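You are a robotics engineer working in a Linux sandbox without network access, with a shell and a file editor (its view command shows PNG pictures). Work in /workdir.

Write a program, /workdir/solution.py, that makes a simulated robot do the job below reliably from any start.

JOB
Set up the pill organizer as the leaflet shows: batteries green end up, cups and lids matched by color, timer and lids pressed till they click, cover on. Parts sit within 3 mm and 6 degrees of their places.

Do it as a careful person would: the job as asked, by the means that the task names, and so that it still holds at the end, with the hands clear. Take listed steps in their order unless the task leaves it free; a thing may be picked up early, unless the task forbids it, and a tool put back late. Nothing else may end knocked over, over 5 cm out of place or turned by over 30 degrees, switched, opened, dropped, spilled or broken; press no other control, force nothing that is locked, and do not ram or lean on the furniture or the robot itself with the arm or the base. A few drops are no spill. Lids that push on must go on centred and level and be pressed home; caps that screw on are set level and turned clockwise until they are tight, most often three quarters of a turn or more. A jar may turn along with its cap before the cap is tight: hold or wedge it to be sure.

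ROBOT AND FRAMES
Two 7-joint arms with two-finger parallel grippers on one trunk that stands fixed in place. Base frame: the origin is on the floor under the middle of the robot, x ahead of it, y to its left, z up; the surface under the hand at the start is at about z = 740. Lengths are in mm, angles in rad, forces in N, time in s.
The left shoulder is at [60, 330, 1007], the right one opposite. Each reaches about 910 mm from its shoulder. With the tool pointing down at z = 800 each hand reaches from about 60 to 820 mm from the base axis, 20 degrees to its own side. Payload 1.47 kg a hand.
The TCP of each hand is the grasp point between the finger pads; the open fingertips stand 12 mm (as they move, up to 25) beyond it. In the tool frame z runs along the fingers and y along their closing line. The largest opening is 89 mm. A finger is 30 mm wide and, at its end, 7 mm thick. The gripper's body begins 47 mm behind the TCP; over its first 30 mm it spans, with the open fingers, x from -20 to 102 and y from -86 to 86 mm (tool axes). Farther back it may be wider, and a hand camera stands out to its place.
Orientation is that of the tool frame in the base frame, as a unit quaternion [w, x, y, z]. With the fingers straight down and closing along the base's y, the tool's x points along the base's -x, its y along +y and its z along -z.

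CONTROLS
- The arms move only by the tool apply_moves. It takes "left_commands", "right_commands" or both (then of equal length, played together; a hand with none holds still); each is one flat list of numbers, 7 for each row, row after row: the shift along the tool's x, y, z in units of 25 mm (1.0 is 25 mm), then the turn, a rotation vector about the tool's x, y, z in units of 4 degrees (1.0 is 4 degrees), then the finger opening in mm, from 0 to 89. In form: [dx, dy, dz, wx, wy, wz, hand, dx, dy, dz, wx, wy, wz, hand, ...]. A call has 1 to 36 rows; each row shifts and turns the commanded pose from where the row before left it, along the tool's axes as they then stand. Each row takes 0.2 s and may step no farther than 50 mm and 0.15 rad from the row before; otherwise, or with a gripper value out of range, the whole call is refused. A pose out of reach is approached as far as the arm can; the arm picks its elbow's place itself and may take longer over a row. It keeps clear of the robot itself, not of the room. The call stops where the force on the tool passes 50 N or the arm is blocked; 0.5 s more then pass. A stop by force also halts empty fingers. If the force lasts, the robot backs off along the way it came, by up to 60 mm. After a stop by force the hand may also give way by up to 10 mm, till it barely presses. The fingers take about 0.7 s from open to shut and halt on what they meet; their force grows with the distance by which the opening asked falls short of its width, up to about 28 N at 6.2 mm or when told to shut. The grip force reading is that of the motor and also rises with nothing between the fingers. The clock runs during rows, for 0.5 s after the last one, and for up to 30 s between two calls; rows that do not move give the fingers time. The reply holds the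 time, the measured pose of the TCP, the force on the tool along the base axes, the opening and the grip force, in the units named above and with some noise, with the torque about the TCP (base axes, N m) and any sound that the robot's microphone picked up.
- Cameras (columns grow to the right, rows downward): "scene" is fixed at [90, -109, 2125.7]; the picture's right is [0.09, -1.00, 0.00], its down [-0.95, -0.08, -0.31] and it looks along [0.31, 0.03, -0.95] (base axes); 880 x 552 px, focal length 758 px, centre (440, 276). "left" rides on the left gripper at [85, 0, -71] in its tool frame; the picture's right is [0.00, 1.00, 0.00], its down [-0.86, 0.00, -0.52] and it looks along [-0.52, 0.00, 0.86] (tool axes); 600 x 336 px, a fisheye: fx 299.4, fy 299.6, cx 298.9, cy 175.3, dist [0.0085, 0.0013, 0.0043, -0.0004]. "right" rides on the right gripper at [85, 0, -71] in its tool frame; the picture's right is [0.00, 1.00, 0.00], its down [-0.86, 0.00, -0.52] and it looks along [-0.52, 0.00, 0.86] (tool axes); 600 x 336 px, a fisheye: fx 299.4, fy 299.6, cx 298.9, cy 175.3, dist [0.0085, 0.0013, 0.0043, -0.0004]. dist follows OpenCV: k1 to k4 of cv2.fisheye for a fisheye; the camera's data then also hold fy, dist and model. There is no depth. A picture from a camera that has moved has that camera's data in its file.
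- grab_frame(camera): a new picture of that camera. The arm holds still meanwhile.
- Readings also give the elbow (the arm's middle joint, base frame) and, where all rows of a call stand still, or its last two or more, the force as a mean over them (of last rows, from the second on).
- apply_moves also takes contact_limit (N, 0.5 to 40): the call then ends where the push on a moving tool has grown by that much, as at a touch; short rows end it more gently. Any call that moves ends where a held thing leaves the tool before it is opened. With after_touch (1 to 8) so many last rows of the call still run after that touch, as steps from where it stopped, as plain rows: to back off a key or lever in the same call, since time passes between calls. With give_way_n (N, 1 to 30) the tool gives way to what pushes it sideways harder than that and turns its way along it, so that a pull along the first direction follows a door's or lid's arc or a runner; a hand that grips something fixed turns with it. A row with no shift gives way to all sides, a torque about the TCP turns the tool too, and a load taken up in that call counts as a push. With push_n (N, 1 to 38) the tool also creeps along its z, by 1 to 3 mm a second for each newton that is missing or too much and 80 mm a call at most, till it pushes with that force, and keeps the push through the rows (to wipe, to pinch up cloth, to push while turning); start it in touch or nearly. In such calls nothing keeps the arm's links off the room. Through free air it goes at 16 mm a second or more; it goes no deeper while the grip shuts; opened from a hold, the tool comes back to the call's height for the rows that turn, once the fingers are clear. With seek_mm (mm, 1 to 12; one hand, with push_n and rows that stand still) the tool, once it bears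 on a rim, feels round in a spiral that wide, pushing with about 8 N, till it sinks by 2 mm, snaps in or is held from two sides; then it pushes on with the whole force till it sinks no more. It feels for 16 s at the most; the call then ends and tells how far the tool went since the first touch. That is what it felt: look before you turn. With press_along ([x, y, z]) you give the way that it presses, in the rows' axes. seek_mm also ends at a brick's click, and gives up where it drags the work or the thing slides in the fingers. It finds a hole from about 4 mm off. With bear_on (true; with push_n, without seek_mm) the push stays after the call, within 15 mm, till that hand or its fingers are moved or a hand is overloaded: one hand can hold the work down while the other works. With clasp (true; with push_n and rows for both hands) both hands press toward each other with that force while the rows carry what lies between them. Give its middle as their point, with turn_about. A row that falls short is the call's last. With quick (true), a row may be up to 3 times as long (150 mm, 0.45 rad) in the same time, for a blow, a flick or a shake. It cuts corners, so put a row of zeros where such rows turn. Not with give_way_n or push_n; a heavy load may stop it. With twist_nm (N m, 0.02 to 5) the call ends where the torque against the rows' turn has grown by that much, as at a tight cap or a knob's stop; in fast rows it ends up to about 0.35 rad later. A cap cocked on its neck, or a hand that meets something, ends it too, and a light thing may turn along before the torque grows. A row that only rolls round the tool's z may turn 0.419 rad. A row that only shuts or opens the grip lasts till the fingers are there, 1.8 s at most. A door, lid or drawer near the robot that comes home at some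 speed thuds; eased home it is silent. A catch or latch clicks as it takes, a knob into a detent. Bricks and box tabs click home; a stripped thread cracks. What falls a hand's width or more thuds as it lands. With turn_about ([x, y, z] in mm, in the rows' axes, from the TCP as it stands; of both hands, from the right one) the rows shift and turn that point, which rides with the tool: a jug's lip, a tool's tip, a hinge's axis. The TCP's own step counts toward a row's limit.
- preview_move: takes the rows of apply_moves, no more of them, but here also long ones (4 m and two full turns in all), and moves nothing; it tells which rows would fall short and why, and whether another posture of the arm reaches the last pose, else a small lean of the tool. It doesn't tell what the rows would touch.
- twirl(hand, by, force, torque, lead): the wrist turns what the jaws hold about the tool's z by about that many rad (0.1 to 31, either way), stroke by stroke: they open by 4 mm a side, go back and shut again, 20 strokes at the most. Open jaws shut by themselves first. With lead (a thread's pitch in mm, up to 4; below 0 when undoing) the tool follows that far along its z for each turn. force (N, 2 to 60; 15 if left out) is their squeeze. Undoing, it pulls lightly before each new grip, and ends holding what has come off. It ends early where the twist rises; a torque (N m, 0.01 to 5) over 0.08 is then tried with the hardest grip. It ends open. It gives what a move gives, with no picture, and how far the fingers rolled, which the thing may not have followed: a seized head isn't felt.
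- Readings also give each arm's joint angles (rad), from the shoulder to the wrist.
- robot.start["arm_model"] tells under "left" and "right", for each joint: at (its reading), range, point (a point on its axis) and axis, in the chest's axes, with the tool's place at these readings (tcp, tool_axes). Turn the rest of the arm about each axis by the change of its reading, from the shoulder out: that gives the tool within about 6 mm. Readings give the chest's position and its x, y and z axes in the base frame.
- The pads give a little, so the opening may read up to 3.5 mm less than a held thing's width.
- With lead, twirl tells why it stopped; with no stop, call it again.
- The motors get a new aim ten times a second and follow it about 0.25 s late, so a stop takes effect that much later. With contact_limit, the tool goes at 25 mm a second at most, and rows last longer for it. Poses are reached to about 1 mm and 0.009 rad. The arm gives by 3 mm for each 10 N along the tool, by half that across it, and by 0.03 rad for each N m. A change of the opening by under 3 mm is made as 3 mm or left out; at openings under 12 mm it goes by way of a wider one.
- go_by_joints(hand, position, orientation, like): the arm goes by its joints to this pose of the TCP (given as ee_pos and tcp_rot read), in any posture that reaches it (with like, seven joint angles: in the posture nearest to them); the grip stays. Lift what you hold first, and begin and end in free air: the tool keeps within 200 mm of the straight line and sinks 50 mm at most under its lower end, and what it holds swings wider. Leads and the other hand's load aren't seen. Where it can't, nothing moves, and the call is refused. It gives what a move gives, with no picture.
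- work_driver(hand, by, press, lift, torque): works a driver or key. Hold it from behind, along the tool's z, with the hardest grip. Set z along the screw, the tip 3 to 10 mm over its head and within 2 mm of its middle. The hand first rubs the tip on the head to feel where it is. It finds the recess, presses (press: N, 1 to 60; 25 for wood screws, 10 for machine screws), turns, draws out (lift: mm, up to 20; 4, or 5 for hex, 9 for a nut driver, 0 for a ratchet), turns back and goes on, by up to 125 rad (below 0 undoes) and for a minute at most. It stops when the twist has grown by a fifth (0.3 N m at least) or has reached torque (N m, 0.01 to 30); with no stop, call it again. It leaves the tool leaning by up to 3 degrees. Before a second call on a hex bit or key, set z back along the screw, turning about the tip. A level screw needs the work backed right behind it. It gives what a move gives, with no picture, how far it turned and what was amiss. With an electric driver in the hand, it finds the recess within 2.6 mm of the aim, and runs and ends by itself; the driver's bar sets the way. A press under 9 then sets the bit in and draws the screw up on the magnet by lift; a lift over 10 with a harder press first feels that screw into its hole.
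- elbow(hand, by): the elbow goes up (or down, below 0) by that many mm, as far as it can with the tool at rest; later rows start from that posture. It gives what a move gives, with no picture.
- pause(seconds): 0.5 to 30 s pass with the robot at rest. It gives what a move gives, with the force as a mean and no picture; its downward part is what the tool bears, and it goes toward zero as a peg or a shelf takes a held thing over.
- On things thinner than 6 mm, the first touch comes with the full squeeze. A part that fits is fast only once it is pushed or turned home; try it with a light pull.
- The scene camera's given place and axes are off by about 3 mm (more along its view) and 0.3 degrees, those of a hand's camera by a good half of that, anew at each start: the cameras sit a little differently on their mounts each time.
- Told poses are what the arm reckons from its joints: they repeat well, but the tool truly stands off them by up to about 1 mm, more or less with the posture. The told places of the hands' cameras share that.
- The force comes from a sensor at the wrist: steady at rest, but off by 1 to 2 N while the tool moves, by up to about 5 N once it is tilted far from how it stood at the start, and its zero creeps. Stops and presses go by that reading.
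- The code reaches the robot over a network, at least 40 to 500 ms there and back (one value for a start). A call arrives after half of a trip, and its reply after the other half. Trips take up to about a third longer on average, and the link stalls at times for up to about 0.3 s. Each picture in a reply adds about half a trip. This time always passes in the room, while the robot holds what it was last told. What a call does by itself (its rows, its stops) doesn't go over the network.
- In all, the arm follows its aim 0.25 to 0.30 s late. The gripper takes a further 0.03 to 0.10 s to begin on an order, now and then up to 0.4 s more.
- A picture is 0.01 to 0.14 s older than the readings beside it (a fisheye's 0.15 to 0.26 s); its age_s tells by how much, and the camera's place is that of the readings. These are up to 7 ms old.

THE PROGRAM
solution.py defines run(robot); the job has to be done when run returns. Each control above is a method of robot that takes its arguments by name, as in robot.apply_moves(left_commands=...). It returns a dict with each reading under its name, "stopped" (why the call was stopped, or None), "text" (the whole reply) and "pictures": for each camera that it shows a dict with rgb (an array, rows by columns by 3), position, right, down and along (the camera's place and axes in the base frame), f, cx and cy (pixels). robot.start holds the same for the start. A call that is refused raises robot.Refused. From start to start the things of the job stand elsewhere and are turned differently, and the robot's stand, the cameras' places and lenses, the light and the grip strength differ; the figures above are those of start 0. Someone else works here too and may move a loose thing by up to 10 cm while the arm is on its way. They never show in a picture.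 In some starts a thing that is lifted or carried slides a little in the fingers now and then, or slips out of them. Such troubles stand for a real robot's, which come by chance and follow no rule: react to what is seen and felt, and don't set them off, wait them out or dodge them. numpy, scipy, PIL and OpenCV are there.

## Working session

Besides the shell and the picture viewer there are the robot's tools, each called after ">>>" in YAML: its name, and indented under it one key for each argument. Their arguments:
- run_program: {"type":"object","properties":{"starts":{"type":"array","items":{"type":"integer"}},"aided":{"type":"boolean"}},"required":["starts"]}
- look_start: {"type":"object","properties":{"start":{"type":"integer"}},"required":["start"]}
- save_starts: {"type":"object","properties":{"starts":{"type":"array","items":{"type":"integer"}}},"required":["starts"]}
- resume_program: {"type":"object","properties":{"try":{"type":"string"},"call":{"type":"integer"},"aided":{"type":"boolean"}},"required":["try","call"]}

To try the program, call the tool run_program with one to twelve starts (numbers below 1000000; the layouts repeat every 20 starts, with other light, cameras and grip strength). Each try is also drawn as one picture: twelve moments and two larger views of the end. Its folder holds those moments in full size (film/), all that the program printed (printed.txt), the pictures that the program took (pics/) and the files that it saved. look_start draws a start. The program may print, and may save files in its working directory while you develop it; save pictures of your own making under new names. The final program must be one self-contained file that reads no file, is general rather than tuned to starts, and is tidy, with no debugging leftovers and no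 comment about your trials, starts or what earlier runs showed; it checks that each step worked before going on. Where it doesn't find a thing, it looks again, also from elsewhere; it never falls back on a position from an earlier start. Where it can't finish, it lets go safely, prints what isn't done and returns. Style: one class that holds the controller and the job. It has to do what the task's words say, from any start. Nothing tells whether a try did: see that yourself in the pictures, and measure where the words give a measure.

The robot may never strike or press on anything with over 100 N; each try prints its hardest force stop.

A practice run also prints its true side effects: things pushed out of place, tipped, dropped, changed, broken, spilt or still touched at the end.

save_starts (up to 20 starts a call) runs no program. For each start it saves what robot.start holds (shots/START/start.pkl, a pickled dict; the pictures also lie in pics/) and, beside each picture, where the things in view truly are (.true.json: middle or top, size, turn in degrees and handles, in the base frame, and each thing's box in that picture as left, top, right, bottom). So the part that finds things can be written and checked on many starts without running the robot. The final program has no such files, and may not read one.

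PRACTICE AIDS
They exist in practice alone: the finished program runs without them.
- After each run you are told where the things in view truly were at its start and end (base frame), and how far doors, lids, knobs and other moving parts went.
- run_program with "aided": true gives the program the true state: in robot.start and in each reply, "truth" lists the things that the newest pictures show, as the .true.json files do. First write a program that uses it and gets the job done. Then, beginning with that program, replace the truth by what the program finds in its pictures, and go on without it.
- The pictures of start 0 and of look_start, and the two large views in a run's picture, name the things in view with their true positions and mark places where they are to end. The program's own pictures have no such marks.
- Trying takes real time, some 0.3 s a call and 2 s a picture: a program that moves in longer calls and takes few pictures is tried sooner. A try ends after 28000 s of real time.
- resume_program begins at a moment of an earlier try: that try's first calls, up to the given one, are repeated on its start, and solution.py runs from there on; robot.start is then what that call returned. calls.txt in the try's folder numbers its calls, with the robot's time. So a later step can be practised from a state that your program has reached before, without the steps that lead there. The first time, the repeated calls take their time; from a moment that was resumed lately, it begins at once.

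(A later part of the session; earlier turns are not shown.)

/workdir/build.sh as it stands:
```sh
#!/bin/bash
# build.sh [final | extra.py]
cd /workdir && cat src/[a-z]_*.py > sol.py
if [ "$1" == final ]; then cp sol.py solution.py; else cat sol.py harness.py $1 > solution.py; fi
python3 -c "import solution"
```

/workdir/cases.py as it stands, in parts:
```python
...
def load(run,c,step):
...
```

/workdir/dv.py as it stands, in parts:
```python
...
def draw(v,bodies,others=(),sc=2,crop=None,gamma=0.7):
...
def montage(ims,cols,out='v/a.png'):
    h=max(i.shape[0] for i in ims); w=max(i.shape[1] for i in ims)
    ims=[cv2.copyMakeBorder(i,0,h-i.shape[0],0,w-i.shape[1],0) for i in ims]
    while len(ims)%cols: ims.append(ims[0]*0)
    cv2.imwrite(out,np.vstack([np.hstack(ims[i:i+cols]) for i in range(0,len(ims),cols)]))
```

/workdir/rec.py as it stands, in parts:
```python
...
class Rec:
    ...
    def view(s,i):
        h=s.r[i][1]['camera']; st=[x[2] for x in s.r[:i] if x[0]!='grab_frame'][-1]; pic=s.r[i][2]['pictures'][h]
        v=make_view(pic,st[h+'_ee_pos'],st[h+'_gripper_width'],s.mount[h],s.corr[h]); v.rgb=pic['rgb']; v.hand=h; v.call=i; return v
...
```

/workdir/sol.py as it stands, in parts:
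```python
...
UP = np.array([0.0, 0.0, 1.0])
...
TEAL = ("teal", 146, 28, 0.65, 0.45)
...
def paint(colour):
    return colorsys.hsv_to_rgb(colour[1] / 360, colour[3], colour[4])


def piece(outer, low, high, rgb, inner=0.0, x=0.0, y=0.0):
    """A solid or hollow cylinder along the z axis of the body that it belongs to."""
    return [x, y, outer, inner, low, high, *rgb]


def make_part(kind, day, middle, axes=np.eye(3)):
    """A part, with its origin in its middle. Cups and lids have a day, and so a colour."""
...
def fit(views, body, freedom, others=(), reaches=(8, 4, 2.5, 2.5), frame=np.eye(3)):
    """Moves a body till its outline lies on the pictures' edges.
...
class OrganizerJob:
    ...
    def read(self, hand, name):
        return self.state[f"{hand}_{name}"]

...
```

```bash
cd /workdir && python3 - <<'E'
from PIL import Image, ImageDraw
def sheet(run,fs,out):
    W=Image.new('RGB',(1800,336*((len(fs)+2)//3)))
    for i,f in enumerate(fs):
        im=Image.open(f'runs/{run}/pics/{f}.png').convert('RGB'); d=ImageDraw.Draw(im); d.text((5,5),f,fill=(255,0,0))
        W.paste(im,(600*(i%3),336*(i//3)))
    W.save(out)
sheet('024_start48',['363_right','365_right','372_right','401_left','405_left','423_right'],'v/c48.png')
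E
sed -n 314,372p runs/024_start48/calls.txt | awk '{printf "%s %s %s | ", $1,$2,$4} END{print ""}'
```

```text
314 631.2 apply_moves | 315 633.8 apply_moves | 316 633.9 grab_frame | 317 635.4 apply_moves | 318 637.0 apply_moves | 319 637.0 grab_frame | 320 640.2 apply_moves | 321 640.2 grab_frame | 322 642.8 apply_moves | 323 645.3 apply_moves | 324 648.5 apply_moves | 325 652.6 apply_moves | 326 653.5 apply_moves | 327 655.1 apply_moves | 328 655.2 grab_frame | 329 656.5 apply_moves | 330 658.0 apply_moves | 331 663.4 apply_moves | 332 666.8 apply_moves | 333 668.4 apply_moves | 334 668.4 grab_frame | 335 671.0 apply_moves | 336 671.1 grab_frame | 337 674.1 apply_moves | 338 674.1 grab_frame | 339 676.4 apply_moves | 340 676.4 grab_frame | 341 680.0 apply_moves | 342 682.4 apply_moves | 343 684.0 apply_moves | 344 684.0 grab_frame | 345 686.2 apply_moves | 346 686.3 grab_frame | 347 688.9 apply_moves | 348 688.9 grab_frame | 349 691.0 apply_moves | 350 691.0 grab_frame | 351 694.4 apply_moves | 352 722.3 apply_moves | 353 722.4 grab_frame | 354 725.8 apply_moves | 355 725.8 grab_frame | 356 730.5 apply_moves | 357 730.5 grab_frame | 358 736.3 apply_moves | 359 736.4 grab_frame | 360 745.5 elbow | 361 752.1 apply_moves | 362 754.6 apply_moves | 363 759.0 apply_moves | 364 760.6 apply_moves | 365 766.9 apply_moves | 366 767.9 elbow | 367 772.9 apply_moves | 368 772.9 grab_frame | 369 774.5 apply_moves | 370 777.3 apply_moves | 371 777.4 grab_frame | 372 778.9 apply_moves | 
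```

View /workdir/v/c48.png

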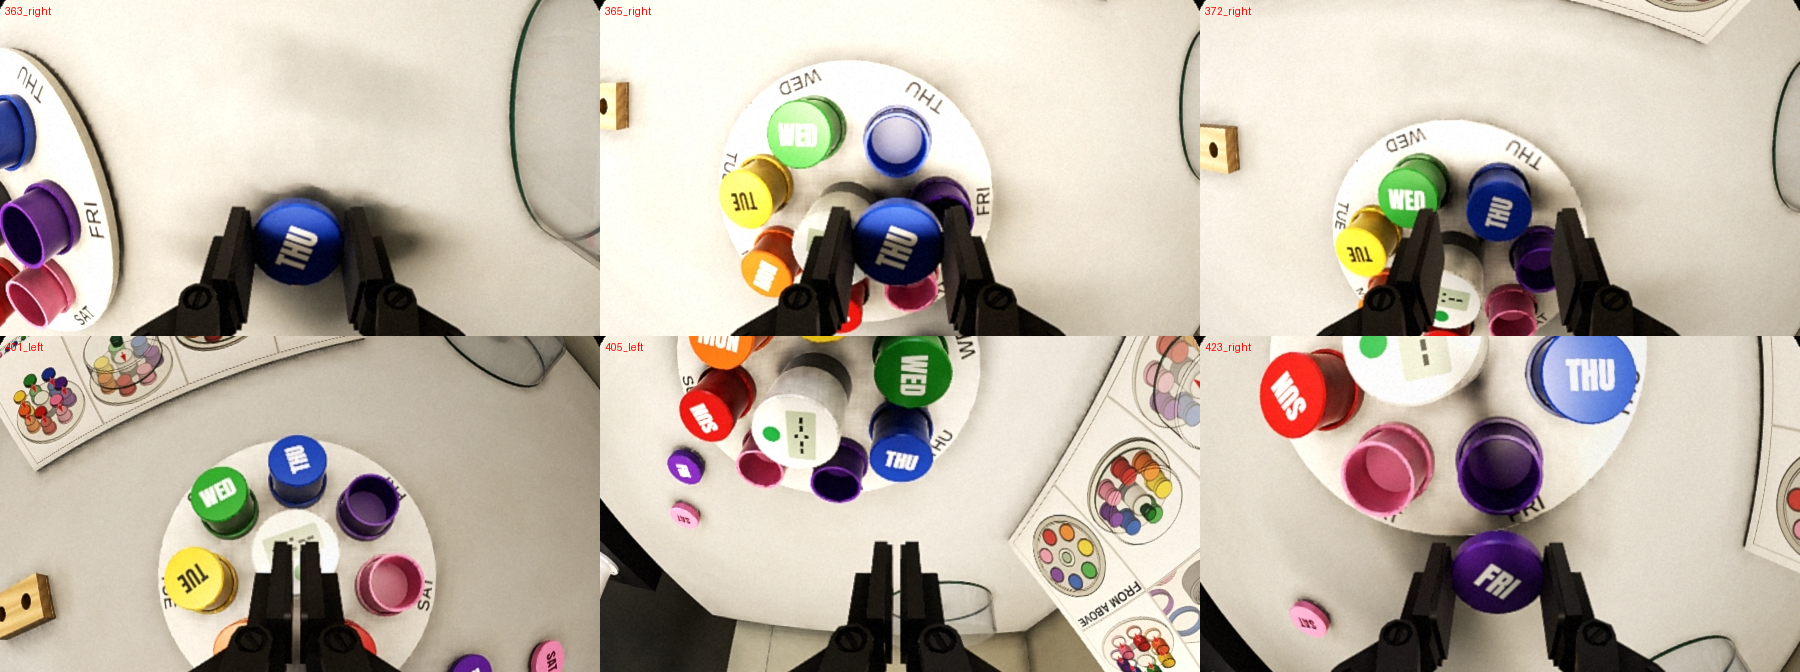

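```bash
cd /workdir && ls runs/*/log.txt | sed 's/_start.*//' | uniq -c; grep -n -A22 "> place (right, (cover" runs/021_start16/log.txt | cut -c1-200 | head -60
```

```text
      3 runs/008
      1 runs/009
      3 runs/010
     12 runs/011
      1 runs/012
      4 runs/013
      1 runs/014
      1 runs/015
      1 runs/016
     12 runs/017
      1 runs/018
      1 runs/019
     12 runs/020
     12 runs/021
     12 runs/022
```

```bash
cd /workdir && cat > t43.py <<'E'
import glob,re,numpy as np
num=lambda s:np.array(re.findall(r'-?\d+\.?\d*',s),float)
for f in sorted(glob.glob('runs/0(17|2[01])*/log.txt')+glob.glob('runs/017*/log.txt')+glob.glob('runs/020*/log.txt')+glob.glob('runs/021*/log.txt')):
    L=open(f).read().split('\n'); first=None; pressed=False; ctx=None
    for i,l in enumerate(L):
        if '> pick' in l: first=None; tilt=num(l[l.rindex('['):])[-1]; pressed=False
        if '> seat' in l: pressed=True
        m=re.search(r'held (\w+?)\d?\[(.*?)\]',l)
        if m and '. apply' not in l:
            p=num(m[2])
            if first is None: first=p; continue
            up=np.array([np.sin(tilt),0,-np.cos(tilt)]); dz=(p-first)@up
            if abs(dz)>2.2 or (m[1]=='cover' and abs(dz)>1.2): print(f.split('/')[1],m[1],'tilt %.0f'%np.degrees(tilt),'dz %.1f'%dz,'after touch' if pressed else '',np.round(p-first,1))
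E
python3 t43.py | head -80
```

```text
020_start23 lid tilt 0 dz -3.5  [ 0.2 -0.1  3.5]
020_start26 cup tilt 5 dz 4.3  [ 0.1  0.2 -4.3]
021_start16 lid tilt 0 dz -4.0  [ 0.2 -0.   4. ]
```

```bash
cd /workdir && cp solution.py final_024.py && cp -r src src_024 && ./build.sh && echo ok
```

```text
ok
```

>>> run_program:
  starts: [36,56]

```text
start 36: the program ran to its end; ended at 922 s after 463 calls; force stops 0; side effects: none; picture: runs/025_start36/film.png
truly, at the start (base frame, mm): pill organizer base middle [647.0, -165.0, 762.0], turned -90.0 degrees; day cup middle [381.0, 129.0, 755.0], turned -46.0 degrees; day cup middle [618.0, 155.0, 755.0], turned 120.0 degrees; day cup middle [486.0, 50.0, 755.0], turned -178.0 degrees; day cup middle [549.0, 44.0, 755.0], turned -105.0 degrees; day cup middle [445.0, -120.0, 755.0], turned -88.0 degrees; day cup middle [627.0, 13.0, 755.0], turned -115.0 degrees; day cup middle [813.0, -54.0, 755.0], turned -70.0 degrees; timer battery middle [694.0, 192.0, 765.0], turned 99.0 degrees; timer battery middle [443.0, 96.0, 765.0], turned 50.0 degrees; dust cover middle [889.0, -508.0, 784.0], turned 116.0 degrees; day lid middle [538.0, -660.0, 747.0], turned 167.0 degrees; day lid middle [706.0, -321.0, 747.0], turned 163.0 degrees; day lid middle [469.0, -291.0, 747.0], turned -126.0 degrees; day lid middle [498.0, -538.0, 747.0], turned 148.0 degrees; day lid middle [632.0, -350.0, 747.0], turned 172.0 degrees
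truly, at the end (base frame, mm): pill organizer base middle [647.0, -164.0, 762.0], turned -90.0 degrees; day cup middle [581.0, -164.0, 769.0], turned -85.0 degrees; day cup middle [607.0, -112.0, 769.0], turned 104.0 degrees; day cup middle [662.0, -100.0, 769.0], turned -178.0 degrees; day cup middle [707.0, -135.0, 769.0], turned -137.0 degrees; day cup middle [707.0, -193.0, 769.0], turned -114.0 degrees; day cup middle [662.0, -228.0, 769.0], turned -86.0 degrees; day cup middle [606.0, -216.0, 769.0], turned -69.0 degrees; dust cover middle [648.0, -164.0, 798.0], turned 143.0 degrees; day lid middle [581.0, -164.0, 785.0], turned -131.0 degrees; day lid middle [607.0, -112.0, 785.0], turned 134.0 degrees; day lid middle [662.0, -100.0, 785.0], turned -80.0 degrees; day lid middle [707.0, -135.0, 785.0], turned 169.0 degrees; day lid middle [707.0, -193.0, 785.0], turned 126.0 degrees; day lid middle [662.0, -228.0, 785.0], turned -75.0 degrees; day lid middle [606.0, -216.0, 785.0], turned 77.0 degrees
orange cup: it is not where it was
cover: it does not go into its place
The organizer is set up.
sim 922 s real 1434 s pics 137

start 56: the program ran to its end; ended at 1153 s after 560 calls; force stops 0; side effects: none; picture: runs/025_start56/film.png
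truly, at the start (base frame, mm): pill organizer base middle [647.0, -165.0, 762.0], turned -90.0 degrees; day cup middle [381.0, 129.0, 755.0], turned -46.0 degrees; day cup middle [618.0, 155.0, 755.0], turned 120.0 degrees; day cup middle [486.0, 50.0, 755.0], turned -178.0 degrees; day cup middle [549.0, 44.0, 755.0], turned -105.0 degrees; day cup middle [445.0, -120.0, 755.0], turned -88.0 degrees; day cup middle [627.0, 13.0, 755.0], turned -115.0 degrees; day cup middle [813.0, -54.0, 755.0], turned -70.0 degrees; timer battery middle [694.0, 192.0, 765.0], turned 99.0 degrees; timer battery middle [443.0, 96.0, 765.0], turned 50.0 degrees; dust cover middle [889.0, -508.0, 784.0], turned 116.0 degrees; day lid middle [538.0, -660.0, 747.0], turned 167.0 degrees; day lid middle [706.0, -321.0, 747.0], turned 163.0 degrees; day lid middle [469.0, -291.0, 747.0], turned -126.0 degrees; day lid middle [498.0, -538.0, 747.0], turned 148.0 degrees; day lid middle [632.0, -350.0, 747.0], turned 172.0 degrees
truly, at the end (base frame, mm): pill organizer base middle [648.0, -165.0, 762.0], turned -90.0 degrees; day cup middle [582.0, -166.0, 769.0], turned -129.0 degrees; day cup middle [607.0, -114.0, 769.0], turned 108.0 degrees; day cup middle [663.0, -101.0, 769.0], turned -178.0 degrees; day cup middle [708.0, -136.0, 769.0], turned -139.0 degrees; day cup middle [708.0, -194.0, 769.0], turned -163.0 degrees; day cup middle [664.0, -230.0, 769.0], turned -86.0 degrees; day cup middle [608.0, -217.0, 769.0], turned -119.0 degrees; dust cover middle [649.0, -166.0, 798.0], turned 142.0 degrees; day lid middle [582.0, -166.0, 785.0], turned -130.0 degrees; day lid middle [607.0, -114.0, 785.0], turned 135.0 degrees; day lid middle [663.0, -101.0, 785.0], turned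 -75.0 degrees; day lid middle [708.0, -136.0, 785.0], turned 168.0 degrees; day lid middle [708.0, -194.0, 785.0], turned 100.0 degrees; day lid middle [664.0, -230.0, 785.0], turned -74.0 degrees; day lid middle [608.0, -217.0, 785.0], turned 77.0 degrees
red cup: it slipped out of the fingers
red cup: the red cup had to be put on a free spot first
blue lid: it slipped out of the fingers
cover: it does not go into its place
The organizer is set up.
sim 1153 s real 1800 s pics 167
```

```bash
cd /workdir && for s in 36 56; do n=$(grep -n "> fit_part ((cover" runs/025_start$s/log.txt | head -1 | cut -d: -f1); sed -n "$n,+95p" runs/025_start$s/log.txt | grep -E "fit |held|< lower|< sight|< plan|apply" | cut -c1-150 | head -52; echo; done; grep -h "< lower" -B1 runs/02[01]_*/log.txt | head -0
```

```text
 713.8 #352   < plan_grasp (right, [ 878.17 -505.01  838.58   -0.21    0.79])
 718.8 #353    . apply r 20  [878.5, -504.9, 893.3] w 43.2 F [-1.4, 0.9, -0.1] j [-0.2  1.  -0.1  1.1  0.2  0.3 -0.1] 
 718.8 #354    fit cover[ 887.91 -507.44  784.  ] l0.0 s0.79/35 d [-0.47 -0.24  0.  ]
 720.5 #355    . apply r 5  [877.9, -505.7, 883.8] w 43.2 F [-1.3, 1.0, -0.1] j [-0.2  1.  -0.1  1.1  0.2  0.2 -0.1] 
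 723.4 #356     . apply r 11 {'contact_limit': 4.0} [877.6, -505.0, 838.3] w 43.2 F [-1.2, 0.9, 0.1] j [-0.2  1.1 -0.1  1.1  0.2  0.2 -0.1] 
 723.4 #356    < lower -0.28
 723.4 #357    fit cover[ 887.81 -507.44  784.  ] l0.0 s0.02/35 d [-0.1  0.   0. ]
 723.4 #357    fit cover[ 887.92 -507.45  784.7 ] l0.0 s0.65/70 d [ 0.01 -0.01  0.7 ]
 725.1 #358    . apply r 1  [877.9, -504.6, 839.0] w 29.7 F [-1.1, 1.4, 0.1] j [-0.2  1.1 -0.1  1.1  0.2  0.2 -0.1] 
 726.7 #359    . apply r 5  [877.5, -504.5, 853.5] w 29.7 F [-1.0, 1.0, -1.9] j [-0.2  1.1 -0.1  1.1  0.2  0.2 -0.1] 
 726.7 #360     fit cover[ 887.56 -506.84  799.81] l0.5 s0.41/21 d [ 0.14 -0.13  0.  ]
 726.7 #360     fit cover[ 888.26 -507.03  795.81] l0.5 s0.38/21 d [ 0.85 -0.32  0.  ]
 726.7 #360     fit cover[ 887.29 -506.92  803.81] l0.5 s0.72/21 d [-0.13 -0.21  0.  ]
 726.7 #360     fit cover[ 888.76 -507.14  791.81] l0.5 s0.37/22 d [ 1.34 -0.43  0.  ]
 726.7 #360     fit cover[ 887.44 -506.27  807.81] l0.5 s0.39/20 d [0.02 0.44 0.  ]
 726.7 #360     fit cover[ 889.23 -507.17  787.81] l0.5 s0.31/24 d [ 1.81 -0.46  0.  ]
 726.7 #360     fit cover[ 886.36 -506.59  811.81] l0.5 s0.37/19 d [-1.06  0.12  0.  ]
 726.7 #360    held cover[-27.84   0.24  42.37] l134.7 s0.72/21
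 731.6 #361     . apply r 20  [636.1, -166.8, 920.7] w 29.7 F [-0.6, 1.1, -2.4] j [ 0.3  0.2  0.1  2.3  0.2 -0.2 -0.2] 
 731.6 #362      fit cover[ 645.97 -164.25  870.81] l0.4 s0.72/21 d [-0.01  0.01 -0.23]
 731.6 #362     held cover[-28.01   0.23  42.53] l134.7 s0.72/21
 731.6 #362     fit base[ 646.11 -163.68  755.07] l0.0 s0.87/276 d [-0.13 -0.14  1.07]
 731.6 #362    < sight [ 636.3  -166.23  848.97    0.28    0.78]
 733.9 #363    . apply r 7  [636.7, -166.6, 912.8] w 29.7 F [-0.9, 1.1, -2.4] j [ 0.2  0.2  0.1  2.3  0.2 -0.2 -0.2] 
 738.3 #364      . apply r 19 {'contact_limit': 4.0} [636.0, -166.2, 874.9] w 29.7 F [-0.9, 0.8, -2.4] j [ 0.2  0.3  0.1  2.3  0.2 -0.3 -0.2] 
 741.8 #365      . apply r 19 {'contact_limit': 4.0} [636.7, -166.4, 853.5] w 29.7 F [-0.7, 1.3, -0.4] j [ 0.2  0.4  0.1  2.3  0.1 -0.4 -0.1] ['stoppe
 741.8 #365     < lower 4.53
 741.8 #366      fit cover[ 646.66 -163.89  803.46] l0.3 s0.72/21 d [-0.02  0.01 -0.17]
 741.8 #366     held cover[-28.14   0.21  42.63] l134.7 s0.72/21
 743.5 #367     . apply r 5  [635.1, -166.0, 856.9] w 29.7 F [-0.9, 1.1, -2.5] j [ 0.2  0.4  0.1  2.3  0.2 -0.4 -0.1] 
 745.3 #368      . apply r 9 {'contact_limit': 4.0} [635.3, -166.2, 853.5] w 29.7 F [-0.6, 1.2, -0.8] j [ 0.2  0.4  0.1  2.3  0.1 -0.4 -0.1] ['stopped
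 745.3 #368     < lower 4.53
 747.0 #369     . apply r 5  [636.6, -167.2, 857.0] w 29.7 F [-0.8, 1.2, -2.4] j [ 0.2  0.4  0.1  2.3  0.1 -0.4 -0.1] 
 748.7 #370      . apply r 9 {'contact_limit': 4.0} [636.9, -166.2, 853.4] w 29.7 F [-1.7, 0.9, -1.3] j [ 0.2  0.4  0.1  2.3  0.2 -0.4 -0.1] ['stopped
 748.7 #370     < lower 4.43
 750.3 #371     . apply r 5  [636.8, -165.6, 857.5] w 29.7 F [-0.9, 1.2, -2.6] j [ 0.2  0.4  0.1  2.3  0.1 -0.4 -0.1] 
 752.2 #372      . apply r 10 {'contact_limit': 4.0} [636.2, -164.7, 853.5] w 29.7 F [-0.9, 1.1, -0.3] j [ 0.2  0.4  0.1  2.3  0.2 -0.4 -0.1] ['stoppe
 752.2 #372     < lower 4.53
 753.8 #373     . apply r 5  [635.2, -168.0, 857.1] w 29.7 F [-0.8, 1.0, -2.5] j [ 0.2  0.4  0.1  2.3  0.1 -0.4 -0.1] 
 755.6 #374      . apply r 9 {'contact_limit': 4.0} [636.6, -167.7, 853.3] w 29.7 F [-0.9, 0.6, -0.1] j [ 0.2  0.4  0.1  2.3  0.1 -0.4 -0.1] ['stopped
 755.6 #374     < lower 4.33
 757.2 #375     . apply r 5  [636.9, -166.0, 857.0] w 29.7 F [-1.0, 1.2, -2.5] j [ 0.2  0.4  0.1  2.3  0.1 -0.4 -0.1] 
 758.8 #376      . apply r 9 {'contact_limit': 4.0} [637.2, -165.4, 853.8] w 29.7 F [-1.6, 1.1, -1.0] j [ 0.2  0.4  0.1  2.3  0.1 -0.4 -0.1] ['stopped
 758.8 #376     < lower 4.83
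 760.4 #377     . apply r 5  [635.2, -165.2, 858.0] w 29.7 F [0.2, 0.2, -2.8] j [ 0.2  0.4  0.1  2.3  0.1 -0.4 -0.1] 
 762.2 #378      . apply r 10 {'contact_limit': 4.0} [635.2, -165.7, 853.3] w 29.7 F [1.2, 0.8, -0.6] j [ 0.2  0.4  0.1  2.3  0.1 -0.4 -0.1] ['stopped
 762.2 #378     < lower 4.33
 764.7 #379     . apply r 9  [635.8, -166.0, 919.8] w 29.7 F [-0.9, 1.2, -2.7] j [ 0.3  0.2  0.   2.3  0.2 -0.2 -0.2] 
 764.7 #380      fit cover[ 645.54 -163.73  869.76] l0.7 s0.72/21 d [ 0.02 -0.03  0.06]
 764.7 #380     held cover[-28.09   0.25  42.6 ] l134.7 s0.72/21
 764.7 #380     fit base[ 646.21 -163.64  754.91] l0.0 s0.88/282 d [0.1  0.04 0.91]
 764.7 #380    < sight [ 636.47 -166.15  848.94    0.28    0.78]

 946.8 #449   < plan_grasp (right, [ 880.99 -506.98  838.58   -0.21    0.79])
 951.6 #450    . apply r 20  [880.5, -506.9, 894.2] w 43.2 F [0.8, 1.2, -0.3] j [-0.2  1.  -0.   1.1  0.1  0.3 -0.1] 
 951.6 #451    fit cover[ 888.2  -507.85  784.  ] l0.0 s0.79/35 d [-2.98  1.33  0.  ]
 953.3 #452    . apply r 5  [877.8, -505.3, 883.5] w 43.2 F [1.2, 1.1, -0.4] j [-0.2  1.  -0.   1.1  0.1  0.2 -0.1] 
 956.0 #453     . apply r 10 {'contact_limit': 4.0} [878.2, -505.7, 838.0] w 43.2 F [0.9, 1.1, -0.5] j [-0.2  1.1 -0.   1.1  0.1  0.2 -0.1] 
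 956.0 #453    < lower -0.58
 956.0 #454    fit cover[ 887.99 -507.55  784.  ] l0.0 s0.00/35 d [-0.22  0.3   0.  ]
 956.0 #454    fit cover[ 888.19 -507.8   784.75] l0.0 s0.62/70 d [-0.02  0.05  0.75]
 957.6 #455    . apply r 1  [878.2, -505.9, 838.4] w 29.4 F [0.6, 0.8, -0.1] j [-0.2  1.1 -0.   1.1  0.1  0.2 -0.1] 
 959.2 #456    . apply r 5  [878.4, -506.2, 853.0] w 29.4 F [0.9, 0.9, -2.5] j [-0.2  1.1 -0.   1.1  0.1  0.2 -0.1] 
 959.2 #457     fit cover[ 888.47 -508.67  799.75] l0.1 s0.38/21 d [0.23 0.11 0.  ]
 959.2 #457     fit cover[ 889.19 -508.64  795.75] l0.1 s0.38/21 d [0.96 0.13 0.  ]
 959.2 #457     fit cover[ 888.08 -508.46  803.75] l0.1 s0.71/20 d [-0.15  0.31  0.  ]
 959.2 #457     fit cover[ 889.68 -508.8   791.75] l0.1 s0.40/22 d [ 1.44 -0.03  0.  ]
 959.2 #457     fit cover[ 887.96 -509.09  807.75] l0.1 s0.37/19 d [-0.27 -0.32  0.  ]
 959.2 #457     fit cover[ 890.15 -508.93  787.75] l0.1 s0.31/24 d [ 1.91 -0.16  0.  ]
 959.2 #457     fit cover[ 887.89 -509.9   811.75] l0.1 s0.22/19 d [-0.35 -1.13  0.  ]
 959.2 #457    held cover[-27.84  -0.23  41.83] l134.9 s0.71/20
 964.1 #458     . apply r 20  [638.4, -168.1, 918.7] w 29.4 F [0.9, 1.1, -2.4] j [ 0.3  0.2  0.   2.3  0.1 -0.2 -0.1] 
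 964.1 #459      fit cover[ 648.14 -165.41  869.62] l0.2 s0.71/20 d [-0.01  0.01  0.13]
 964.1 #459     held cover[-27.75  -0.24  41.73] l134.9 s0.71/20
 964.1 #459     fit base[ 648.28 -165.78  755.07] l0.0 s0.87/259 d [ 0.72 -0.34  1.07]
 964.1 #459    < sight [ 638.86 -168.68  848.21    0.27    0.78]
 966.3 #460    . apply r 7  [638.5, -168.8, 912.1] w 29.4 F [1.0, 1.4, -2.1] j [ 0.2  0.2  0.1  2.3  0.1 -0.2 -0.1] 
 970.7 #461      . apply r 19 {'contact_limit': 4.0} [638.4, -168.7, 874.4] w 29.4 F [1.3, 0.9, -2.2] j [ 0.2  0.3  0.1  2.3  0.1 -0.3 -0.1] 
 974.0 #462      . apply r 19 {'contact_limit': 4.0} [638.5, -168.7, 852.5] w 29.4 F [1.0, 1.3, -0.6] j [ 0.2  0.4  0.1  2.3  0.1 -0.4 -0.1] ['stopped
 974.0 #462     < lower 4.29
 974.0 #463      fit cover[ 647.77 -166.17  803.22] l0.5 s0.71/20 d [ 0.01 -0.02 -0.1 ]
 974.0 #463     held cover[-27.82  -0.22  41.8 ] l134.9 s0.71/20
 975.7 #464     . apply r 5  [638.0, -168.7, 856.4] w 29.4 F [0.2, 0.8, -2.7] j [ 0.2  0.4  0.1  2.3  0.1 -0.4 -0.1] 
 977.6 #465      . apply r 9 {'contact_limit': 4.0} [637.8, -169.3, 852.6] w 29.4 F [0.3, 0.9, -1.7] j [ 0.2  0.4  0.1  2.3  0.1 -0.4 -0.1] ['stopped 
 977.6 #465     < lower 4.39
 979.1 #466     . apply r 5  [639.8, -169.2, 857.2] w 29.4 F [-0.3, 1.3, -2.5] j [ 0.2  0.4  0.1  2.3  0.1 -0.4 -0.1] 
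 980.8 #467      . apply r 10 {'contact_limit': 4.0} [639.7, -169.3, 853.7] w 29.4 F [0.2, 1.3, -1.3] j [ 0.2  0.4  0.1  2.3  0.1 -0.4 -0.1] ['stopped
 980.8 #467     < lower 5.49
 982.4 #468     . apply r 5  [638.5, -167.3, 857.8] w 29.4 F [0.8, 0.8, -2.3] j [ 0.2  0.4  0.1  2.3  0.1 -0.3 -0.1] 
 984.3 #469      . apply r 10 {'contact_limit': 4.0} [638.7, -167.2, 852.5] w 29.4 F [0.6, 1.2, -0.9] j [ 0.2  0.4  0.1  2.3  0.1 -0.4 -0.1] ['stopped
 984.3 #469     < lower 4.29
 985.9 #470     . apply r 5  [638.8, -170.3, 856.4] w 29.4 F [0.9, 1.3, -2.3] j [ 0.2  0.4  0.1  2.3  0.1 -0.4 -0.1] 
 987.5 #471      . apply r 9 {'contact_limit': 4.0} [637.9, -169.7, 852.6] w 29.4 F [0.5, 2.2, -0.6] j [ 0.2  0.4  0.1  2.3  0.1 -0.4 -0.1] ['stopped 
 987.5 #471     < lower 4.39
 989.1 #472     . apply r 5  [640.0, -168.4, 856.4] w 29.4 F [-0.6, 1.0, -2.8] j [ 0.2  0.4  0.1  2.3  0.1 -0.4 -0.1] 
 990.5 #473      . apply r 9 {'contact_limit': 4.0} [640.8, -168.3, 855.1] w 29.4 F [0.1, 1.1, -1.1] j [ 0.2  0.4  0.1  2.3  0.1 -0.4 -0.1] ['stopped 
 990.5 #473     < lower 6.89
 992.1 #474     . apply r 5  [637.8, -167.8, 859.0] w 29.4 F [2.3, 0.3, -2.7] j [ 0.2  0.4  0.1  2.3  0.1 -0.4 -0.1] 
 994.2 #475      . apply r 11 {'contact_limit': 4.0} [636.9, -167.9, 852.6] w 29.4 F [1.5, 1.2, -0.4] j [ 0.2  0.4  0.1  2.3  0.1 -0.4 -0.1] ['stopped
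 994.2 #475     < lower 4.39
 996.6 #476     . apply r 9  [638.6, -169.2, 918.6] w 29.4 F [0.8, 0.9, -2.3] j [ 0.2  0.2  0.1  2.3  0.1 -0.2 -0.1] 
 996.6 #477      fit cover[ 647.98 -166.38  869.4 ] l0.5 s0.71/20 d [0.   0.   0.05]
 996.6 #477     held cover[-27.78  -0.22  41.76] l134.9 s0.71/20
 996.6 #477     fit base[ 648.12 -165.72  754.87] l0.0 s0.87/265 d [-0.16  0.06  0.87]
 996.6 #477    < sight [ 638.68 -168.59  848.05    0.27    0.78]
```

```bash
cd /workdir && cat > t44.py <<'E'
from rec import *
import sys
num=lambda s:np.array(re.findall(r'-?\d+\.?\d*',s),float)
out=[]
for f in sorted(glob.glob('runs/02[015]_*/log.txt')):
    run=f.split('/')[1]; L=open(f).read().split('\n'); R=None
    for i,l in enumerate(L):
        if '> pick' in l and 'cover' in l:
            blk=[]
            for x in L[i+1:]:
                if '> place' in x or '! ' in x: break
                blk.append(x)
            pics=[int(re.search(r'#(\d+)',x)[1]) for x in blk if ' pic ' in x]
            if len(pics)<3: continue
            R=R or Rec(run); tilt=num(l[l.rindex('['):])[-1]
            p=num(re.search(r'fit cover\[(.*?)\]',[x for x in blk if 'fit cover' in x][0])[1])
            w=[x.split(' w ')[1].split()[0] for x in blk if ' w ' in x][-1]
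            vs=[R.view(c) for c in pics[:3]]
            out.append((run,tilt,p,vs))
            print(run,'tilt %.0f'%np.degrees(tilt),'w',w,[re.search(r's(\d\.\d+/\d+)',x)[1] for x in blk if 'fit cover' in x][:4],flush=True)
pickle.dump(out,open('/tmp/knob.pkl','wb'))
E
timeout 550 python3 t44.py
```

```text
020_start20 tilt 0 w 29.1 ['0.71/51', '0.61/51', '0.74/102', '0.67/22']
020_start21 tilt 0 w 29.6 ['0.75/51', '0.63/51', '0.67/102', '0.66/24']
020_start22 tilt 0 w 29.6 ['0.72/52', '0.61/51', '0.70/103', '0.66/24']
020_start22 tilt 0 w 29.1 ['0.71/51', '0.59/51', '0.74/102', '0.65/23']
020_start23 tilt 0 w 29.1 ['0.69/51', '0.63/51', '0.73/102', '0.67/22']
020_start24 tilt 0 w 29.6 ['0.68/52', '0.59/51', '0.71/103', '0.66/24']
020_start25 tilt 0 w 29.6 ['0.73/52', '0.61/51', '0.70/103', '0.68/23']
020_start26 tilt 0 w 29.5 ['0.71/51', '0.61/51', '0.69/102', '0.68/23']
020_start27 tilt 5 w 29.7 ['0.71/51', '0.56/51', '0.71/102', '0.61/25']
020_start27 tilt 0 w 29.0 ['0.68/51', '0.58/51', '0.68/102', '0.67/22']
020_start28 tilt 20 w 29.6 ['0.58/52', '0.54/51', '0.62/103', '0.61/23']
020_start29 tilt 0 w 29.5 ['0.69/51', '0.63/51', '0.72/102', '0.70/22']
020_start30 tilt 5 w 29.7 ['0.72/52', '0.59/51', '0.70/103', '0.64/25']
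020_start31 tilt 0 w 29.6 ['0.71/51', '0.59/51', '0.72/102', '0.68/23']
021_start19 tilt 0 w 52.4 ['0.70/52', '0.59/51', '0.69/103', '0.65/23']
021_start19 tilt 0 w 52.4 ['0.71/51', '0.63/51', '0.72/102', '0.68/23']
021_start19 tilt 0 w 29.5 ['0.68/51', '0.58/51', '0.69/102', '0.65/23']
025_start36 tilt 45 w 29.7 ['0.79/35', '0.02/35', '0.65/70', '0.41/21']
025_start36 tilt 0 w 29.2 ['0.63/52', '0.58/52', '0.66/104', '0.70/22']
025_start56 tilt 45 w 29.4 ['0.79/35', '0.00/35', '0.62/70', '0.38/21']
025_start56 tilt 0 w 29.1 ['0.68/51', '0.59/51', '0.66/102', '0.61/23']
```

```bash
cd /workdir && cat > t45.py <<'E'
from rec import *
data=pickle.load(open('/tmp/knob.pkl','rb'))
sel=[d for d in data if d[1]>0.05]+[d for d in data if d[1]<=0.05][:14:3]
def trial(r,top,low=23):
    row=[]
    for run,tilt,p,vs in sel:
        part=make_part('cover',None,(*p[:2],784)); part.pieces=np.array([piece(r,low,top,paint(TEAL))])
        a=fit(vs[:2],part,(3,3,0),[],(6,3,2.5))
        b=fit(vs[1:2],a,(1,1,3),[],(6,3,2.5))
        row.append('%.2f/%+.1f'%(a.score,b.p[2]-784))
    print(r,top,low,' '.join(row),flush=True)
print([round(np.degrees(d[1])) for d in sel])
for r in (14.2,14.5,14.8,15.0):
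    for top in (41,41.9,43,44): trial(r,top)
ims=[]
for run,tilt,p,vs in sel[:7]:
    v=vs[1]; part=make_part('cover',None,(*p[:2],784))
    ims.append(draw(v,[part],sc=4,crop=(part.p+UP*33,55)))
montage(ims,4)
E
python3 t45.py; grep -n "def montage" -A8 dv.py devlib.py | head -20
```

```text
[5, 20, 5, 45, 45, 0, 0, 0, 0, 0]
14.2 41 23 0.67/+0.8 0.63/+1.3 0.66/+1.0 0.31/+6.2 0.44/+6.3 0.61/+1.5 0.72/+1.1 0.71/+1.1 0.67/+1.2 0.68/+1.1
14.2 41.9 23 0.70/-0.3 0.62/+0.1 0.68/-0.2 0.56/+5.3 0.49/+5.4 0.70/+0.4 0.74/+0.0 0.71/-0.1 0.70/+0.2 0.72/-0.1
14.2 43 23 0.54/-2.0 0.59/-1.3 0.61/-2.0 0.74/+4.3 0.64/+4.3 0.62/-1.3 0.53/-1.7 0.54/-1.9 0.59/-1.5 0.58/-1.9
14.2 44 23 0.48/-3.5 0.50/-2.0 0.49/-3.5 0.88/+3.3 0.71/+3.4 0.46/-2.8 0.51/-3.3 0.49/-3.3 0.47/-3.1 0.51/-3.4
14.5 41 23 0.72/+0.1 0.69/-0.0 0.71/+0.1 0.88/+3.8 0.68/+4.0 0.73/+0.6 0.73/+0.3 0.72/+0.2 0.72/+0.4 0.74/+0.3
14.5 41.9 23 0.64/-1.2 0.70/-1.2 0.69/-1.2 0.90/+3.0 0.74/+3.1 0.64/-0.5 0.67/-0.8 0.65/-1.1 0.68/-0.7 0.70/-1.0
14.5 43 23 0.50/-3.1 0.58/-2.4 0.52/-3.1 0.90/+1.9 0.90/+2.0 0.49/-2.3 0.47/-2.7 0.46/-3.0 0.46/-2.5 0.50/-2.9
14.5 44 23 0.47/-4.4 0.54/-2.6 0.48/-4.3 0.90/+0.9 0.90/+1.0 0.46/-3.8 0.46/-4.1 0.46/-4.4 0.44/-3.9 0.48/-4.3
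14.8 41 23 0.63/-0.8 0.71/-1.5 0.65/-0.8 0.90/+1.3 0.90/+1.6 0.63/-0.1 0.62/-0.5 0.59/-0.7 0.66/-0.3 0.66/-0.7
14.8 41.9 23 0.51/-2.3 0.59/-2.4 0.48/-2.3 0.90/+0.5 0.90/+0.8 0.57/-1.4 0.47/-1.8 0.44/-2.1 0.55/-1.6 0.47/-2.1
14.8 43 23 0.44/-4.3 0.56/-3.2 0.45/-4.3 0.90/-0.6 0.90/-0.3 0.41/-3.3 0.40/-3.7 0.40/-4.0 0.39/-3.5 0.41/-4.0
14.8 44 23 0.45/-5.6 0.52/-2.7 0.44/-5.7 0.90/-1.5 0.90/-1.3 0.42/-4.7 0.41/-5.0 0.40/-5.4 0.42/-4.9 0.42/-5.3
15.0 41 23 0.56/-1.5 0.58/-2.4 0.65/-1.5 0.90/-0.3 0.90/+0.1 0.55/-0.7 0.55/-1.1 0.51/-1.4 0.55/-0.9 0.55/-1.3
15.0 41.9 23 0.43/-3.1 0.53/-3.2 0.46/-3.1 0.90/-1.1 0.90/-0.8 0.40/-2.1 0.39/-2.5 0.38/-2.8 0.39/-2.3 0.40/-2.8
15.0 43 23 0.44/-5.0 0.37/-4.6 0.40/-5.0 0.90/-2.2 0.90/-1.8 0.37/-3.9 0.37/-4.4 0.37/-4.7 0.38/-4.1 0.38/-4.7
15.0 44 23 0.41/-6.3 0.46/-6.0 0.41/-6.3 0.89/-3.1 0.76/-2.8 0.38/-5.3 0.40/-5.6 0.37/-6.0 0.40/-5.4 0.39/-5.9
dv.py:24:def montage(ims,cols,out='v/a.png'):
dv.py-25-    h=max(i.shape[0] for i in ims); w=max(i.shape[1] for i in ims)
dv.py-26-    ims=[cv2.copyMakeBorder(i,0,h-i.shape[0],0,w-i.shape[1],0) for i in ims]
dv.py-27-    while len(ims)%cols: ims.append(ims[0]*0)
dv.py-28-    cv2.imwrite(out,np.vstack([np.hstack(ims[i:i+cols]) for i in range(0,len(ims),cols)]))
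```

```bash
cd /workdir && sed -i 's/^for r in (14.2,14.5,14.8,15.0):/for r in (14.6,14.7,14.8,14.9,15.0):/; s/for top in (41,41.9,43,44): trial(r,top)/for top in (39.5,40,40.5,41): trial(r,top)/' t45.py && python3 t45.py
```

```text
[5, 20, 5, 45, 45, 0, 0, 0, 0, 0]
14.6 39.5 23 0.69/+1.4 0.69/+1.6 0.64/+1.6 0.72/+4.4 0.65/+4.6 0.56/+2.1 0.56/+1.8 0.54/+1.8 0.56/+1.7 0.56/+1.7
14.6 40 23 0.69/+0.9 0.69/+0.9 0.67/+1.1 0.85/+4.0 0.66/+4.1 0.58/+1.7 0.66/+1.3 0.68/+1.1 0.60/+1.3 0.70/+1.2
14.6 40.5 23 0.69/+0.4 0.73/+0.2 0.72/+0.5 0.90/+3.5 0.69/+3.7 0.69/+1.0 0.74/+0.6 0.72/+0.5 0.69/+0.8 0.74/+0.6
14.6 41 23 0.71/-0.2 0.73/-0.5 0.69/-0.2 0.90/+3.0 0.72/+3.2 0.73/+0.4 0.69/+0.0 0.69/-0.1 0.72/+0.2 0.72/-0.0
14.7 39.5 23 0.69/+1.1 0.70/+1.2 0.67/+1.4 0.90/+3.6 0.68/+3.9 0.58/+1.9 0.59/+1.6 0.61/+1.4 0.56/+1.5 0.62/+1.5
14.7 40 23 0.69/+0.7 0.73/+0.5 0.71/+0.9 0.90/+3.2 0.70/+3.4 0.60/+1.4 0.69/+1.0 0.73/+0.8 0.66/+1.1 0.71/+0.9
14.7 40.5 23 0.72/+0.2 0.74/-0.3 0.70/+0.2 0.90/+2.7 0.76/+2.9 0.70/+0.7 0.70/+0.4 0.70/+0.2 0.70/+0.5 0.70/+0.3
14.7 41 23 0.66/-0.5 0.71/-1.0 0.69/-0.5 0.90/+2.2 0.81/+2.4 0.63/+0.1 0.65/-0.2 0.65/-0.4 0.70/-0.1 0.71/-0.3
14.8 39.5 23 0.68/+1.0 0.75/+0.6 0.70/+1.3 0.90/+2.8 0.74/+3.1 0.59/+1.7 0.63/+1.3 0.67/+1.1 0.60/+1.3 0.64/+1.1
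14.8 40 23 0.69/+0.5 0.74/-0.1 0.75/+0.7 0.90/+2.3 0.79/+2.6 0.66/+1.1 0.71/+0.7 0.68/+0.5 0.68/+0.9 0.73/+0.5
14.8 40.5 23 0.68/-0.1 0.70/-0.8 0.71/-0.0 0.90/+1.8 0.85/+2.1 0.67/+0.5 0.67/+0.1 0.64/-0.1 0.73/+0.3 0.70/+0.0
14.8 41 23 0.63/-0.8 0.71/-1.5 0.65/-0.8 0.90/+1.3 0.90/+1.6 0.63/-0.1 0.62/-0.5 0.59/-0.7 0.66/-0.3 0.66/-0.7
14.9 39.5 23 0.67/+0.7 0.74/+0.1 0.73/+1.0 0.90/+2.0 0.84/+2.3 0.57/+1.4 0.66/+1.0 0.62/+0.8 0.62/+1.1 0.68/+0.8
14.9 40 23 0.72/+0.2 0.71/-0.6 0.73/+0.4 0.90/+1.5 0.89/+1.8 0.65/+0.8 0.66/+0.4 0.63/+0.2 0.70/+0.6 0.69/+0.3
14.9 40.5 23 0.65/-0.4 0.70/-1.3 0.66/-0.4 0.90/+1.0 0.90/+1.3 0.63/+0.2 0.62/-0.2 0.59/-0.4 0.66/+0.0 0.66/-0.3
14.9 41 23 0.57/-1.2 0.63/-2.0 0.65/-1.1 0.90/+0.5 0.90/+0.9 0.59/-0.4 0.57/-0.8 0.56/-1.0 0.65/-0.6 0.57/-1.0
15.0 39.5 23 0.68/+0.4 0.72/-0.4 0.73/+0.7 0.90/+1.2 0.90/+1.5 0.60/+1.1 0.66/+0.6 0.62/+0.4 0.65/+0.9 0.68/+0.5
15.0 40 23 0.68/-0.1 0.68/-1.1 0.68/+0.0 0.90/+0.7 0.90/+1.0 0.61/+0.5 0.61/+0.1 0.59/-0.1 0.68/+0.3 0.63/+0.0
15.0 40.5 23 0.60/-0.7 0.65/-1.8 0.64/-0.7 0.90/+0.2 0.90/+0.6 0.59/-0.1 0.58/-0.5 0.56/-0.7 0.64/-0.2 0.59/-0.6
15.0 41 23 0.56/-1.5 0.58/-2.4 0.65/-1.5 0.90/-0.3 0.90/+0.1 0.55/-0.7 0.55/-1.1 0.51/-1.4 0.55/-0.9 0.55/-1.3
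```

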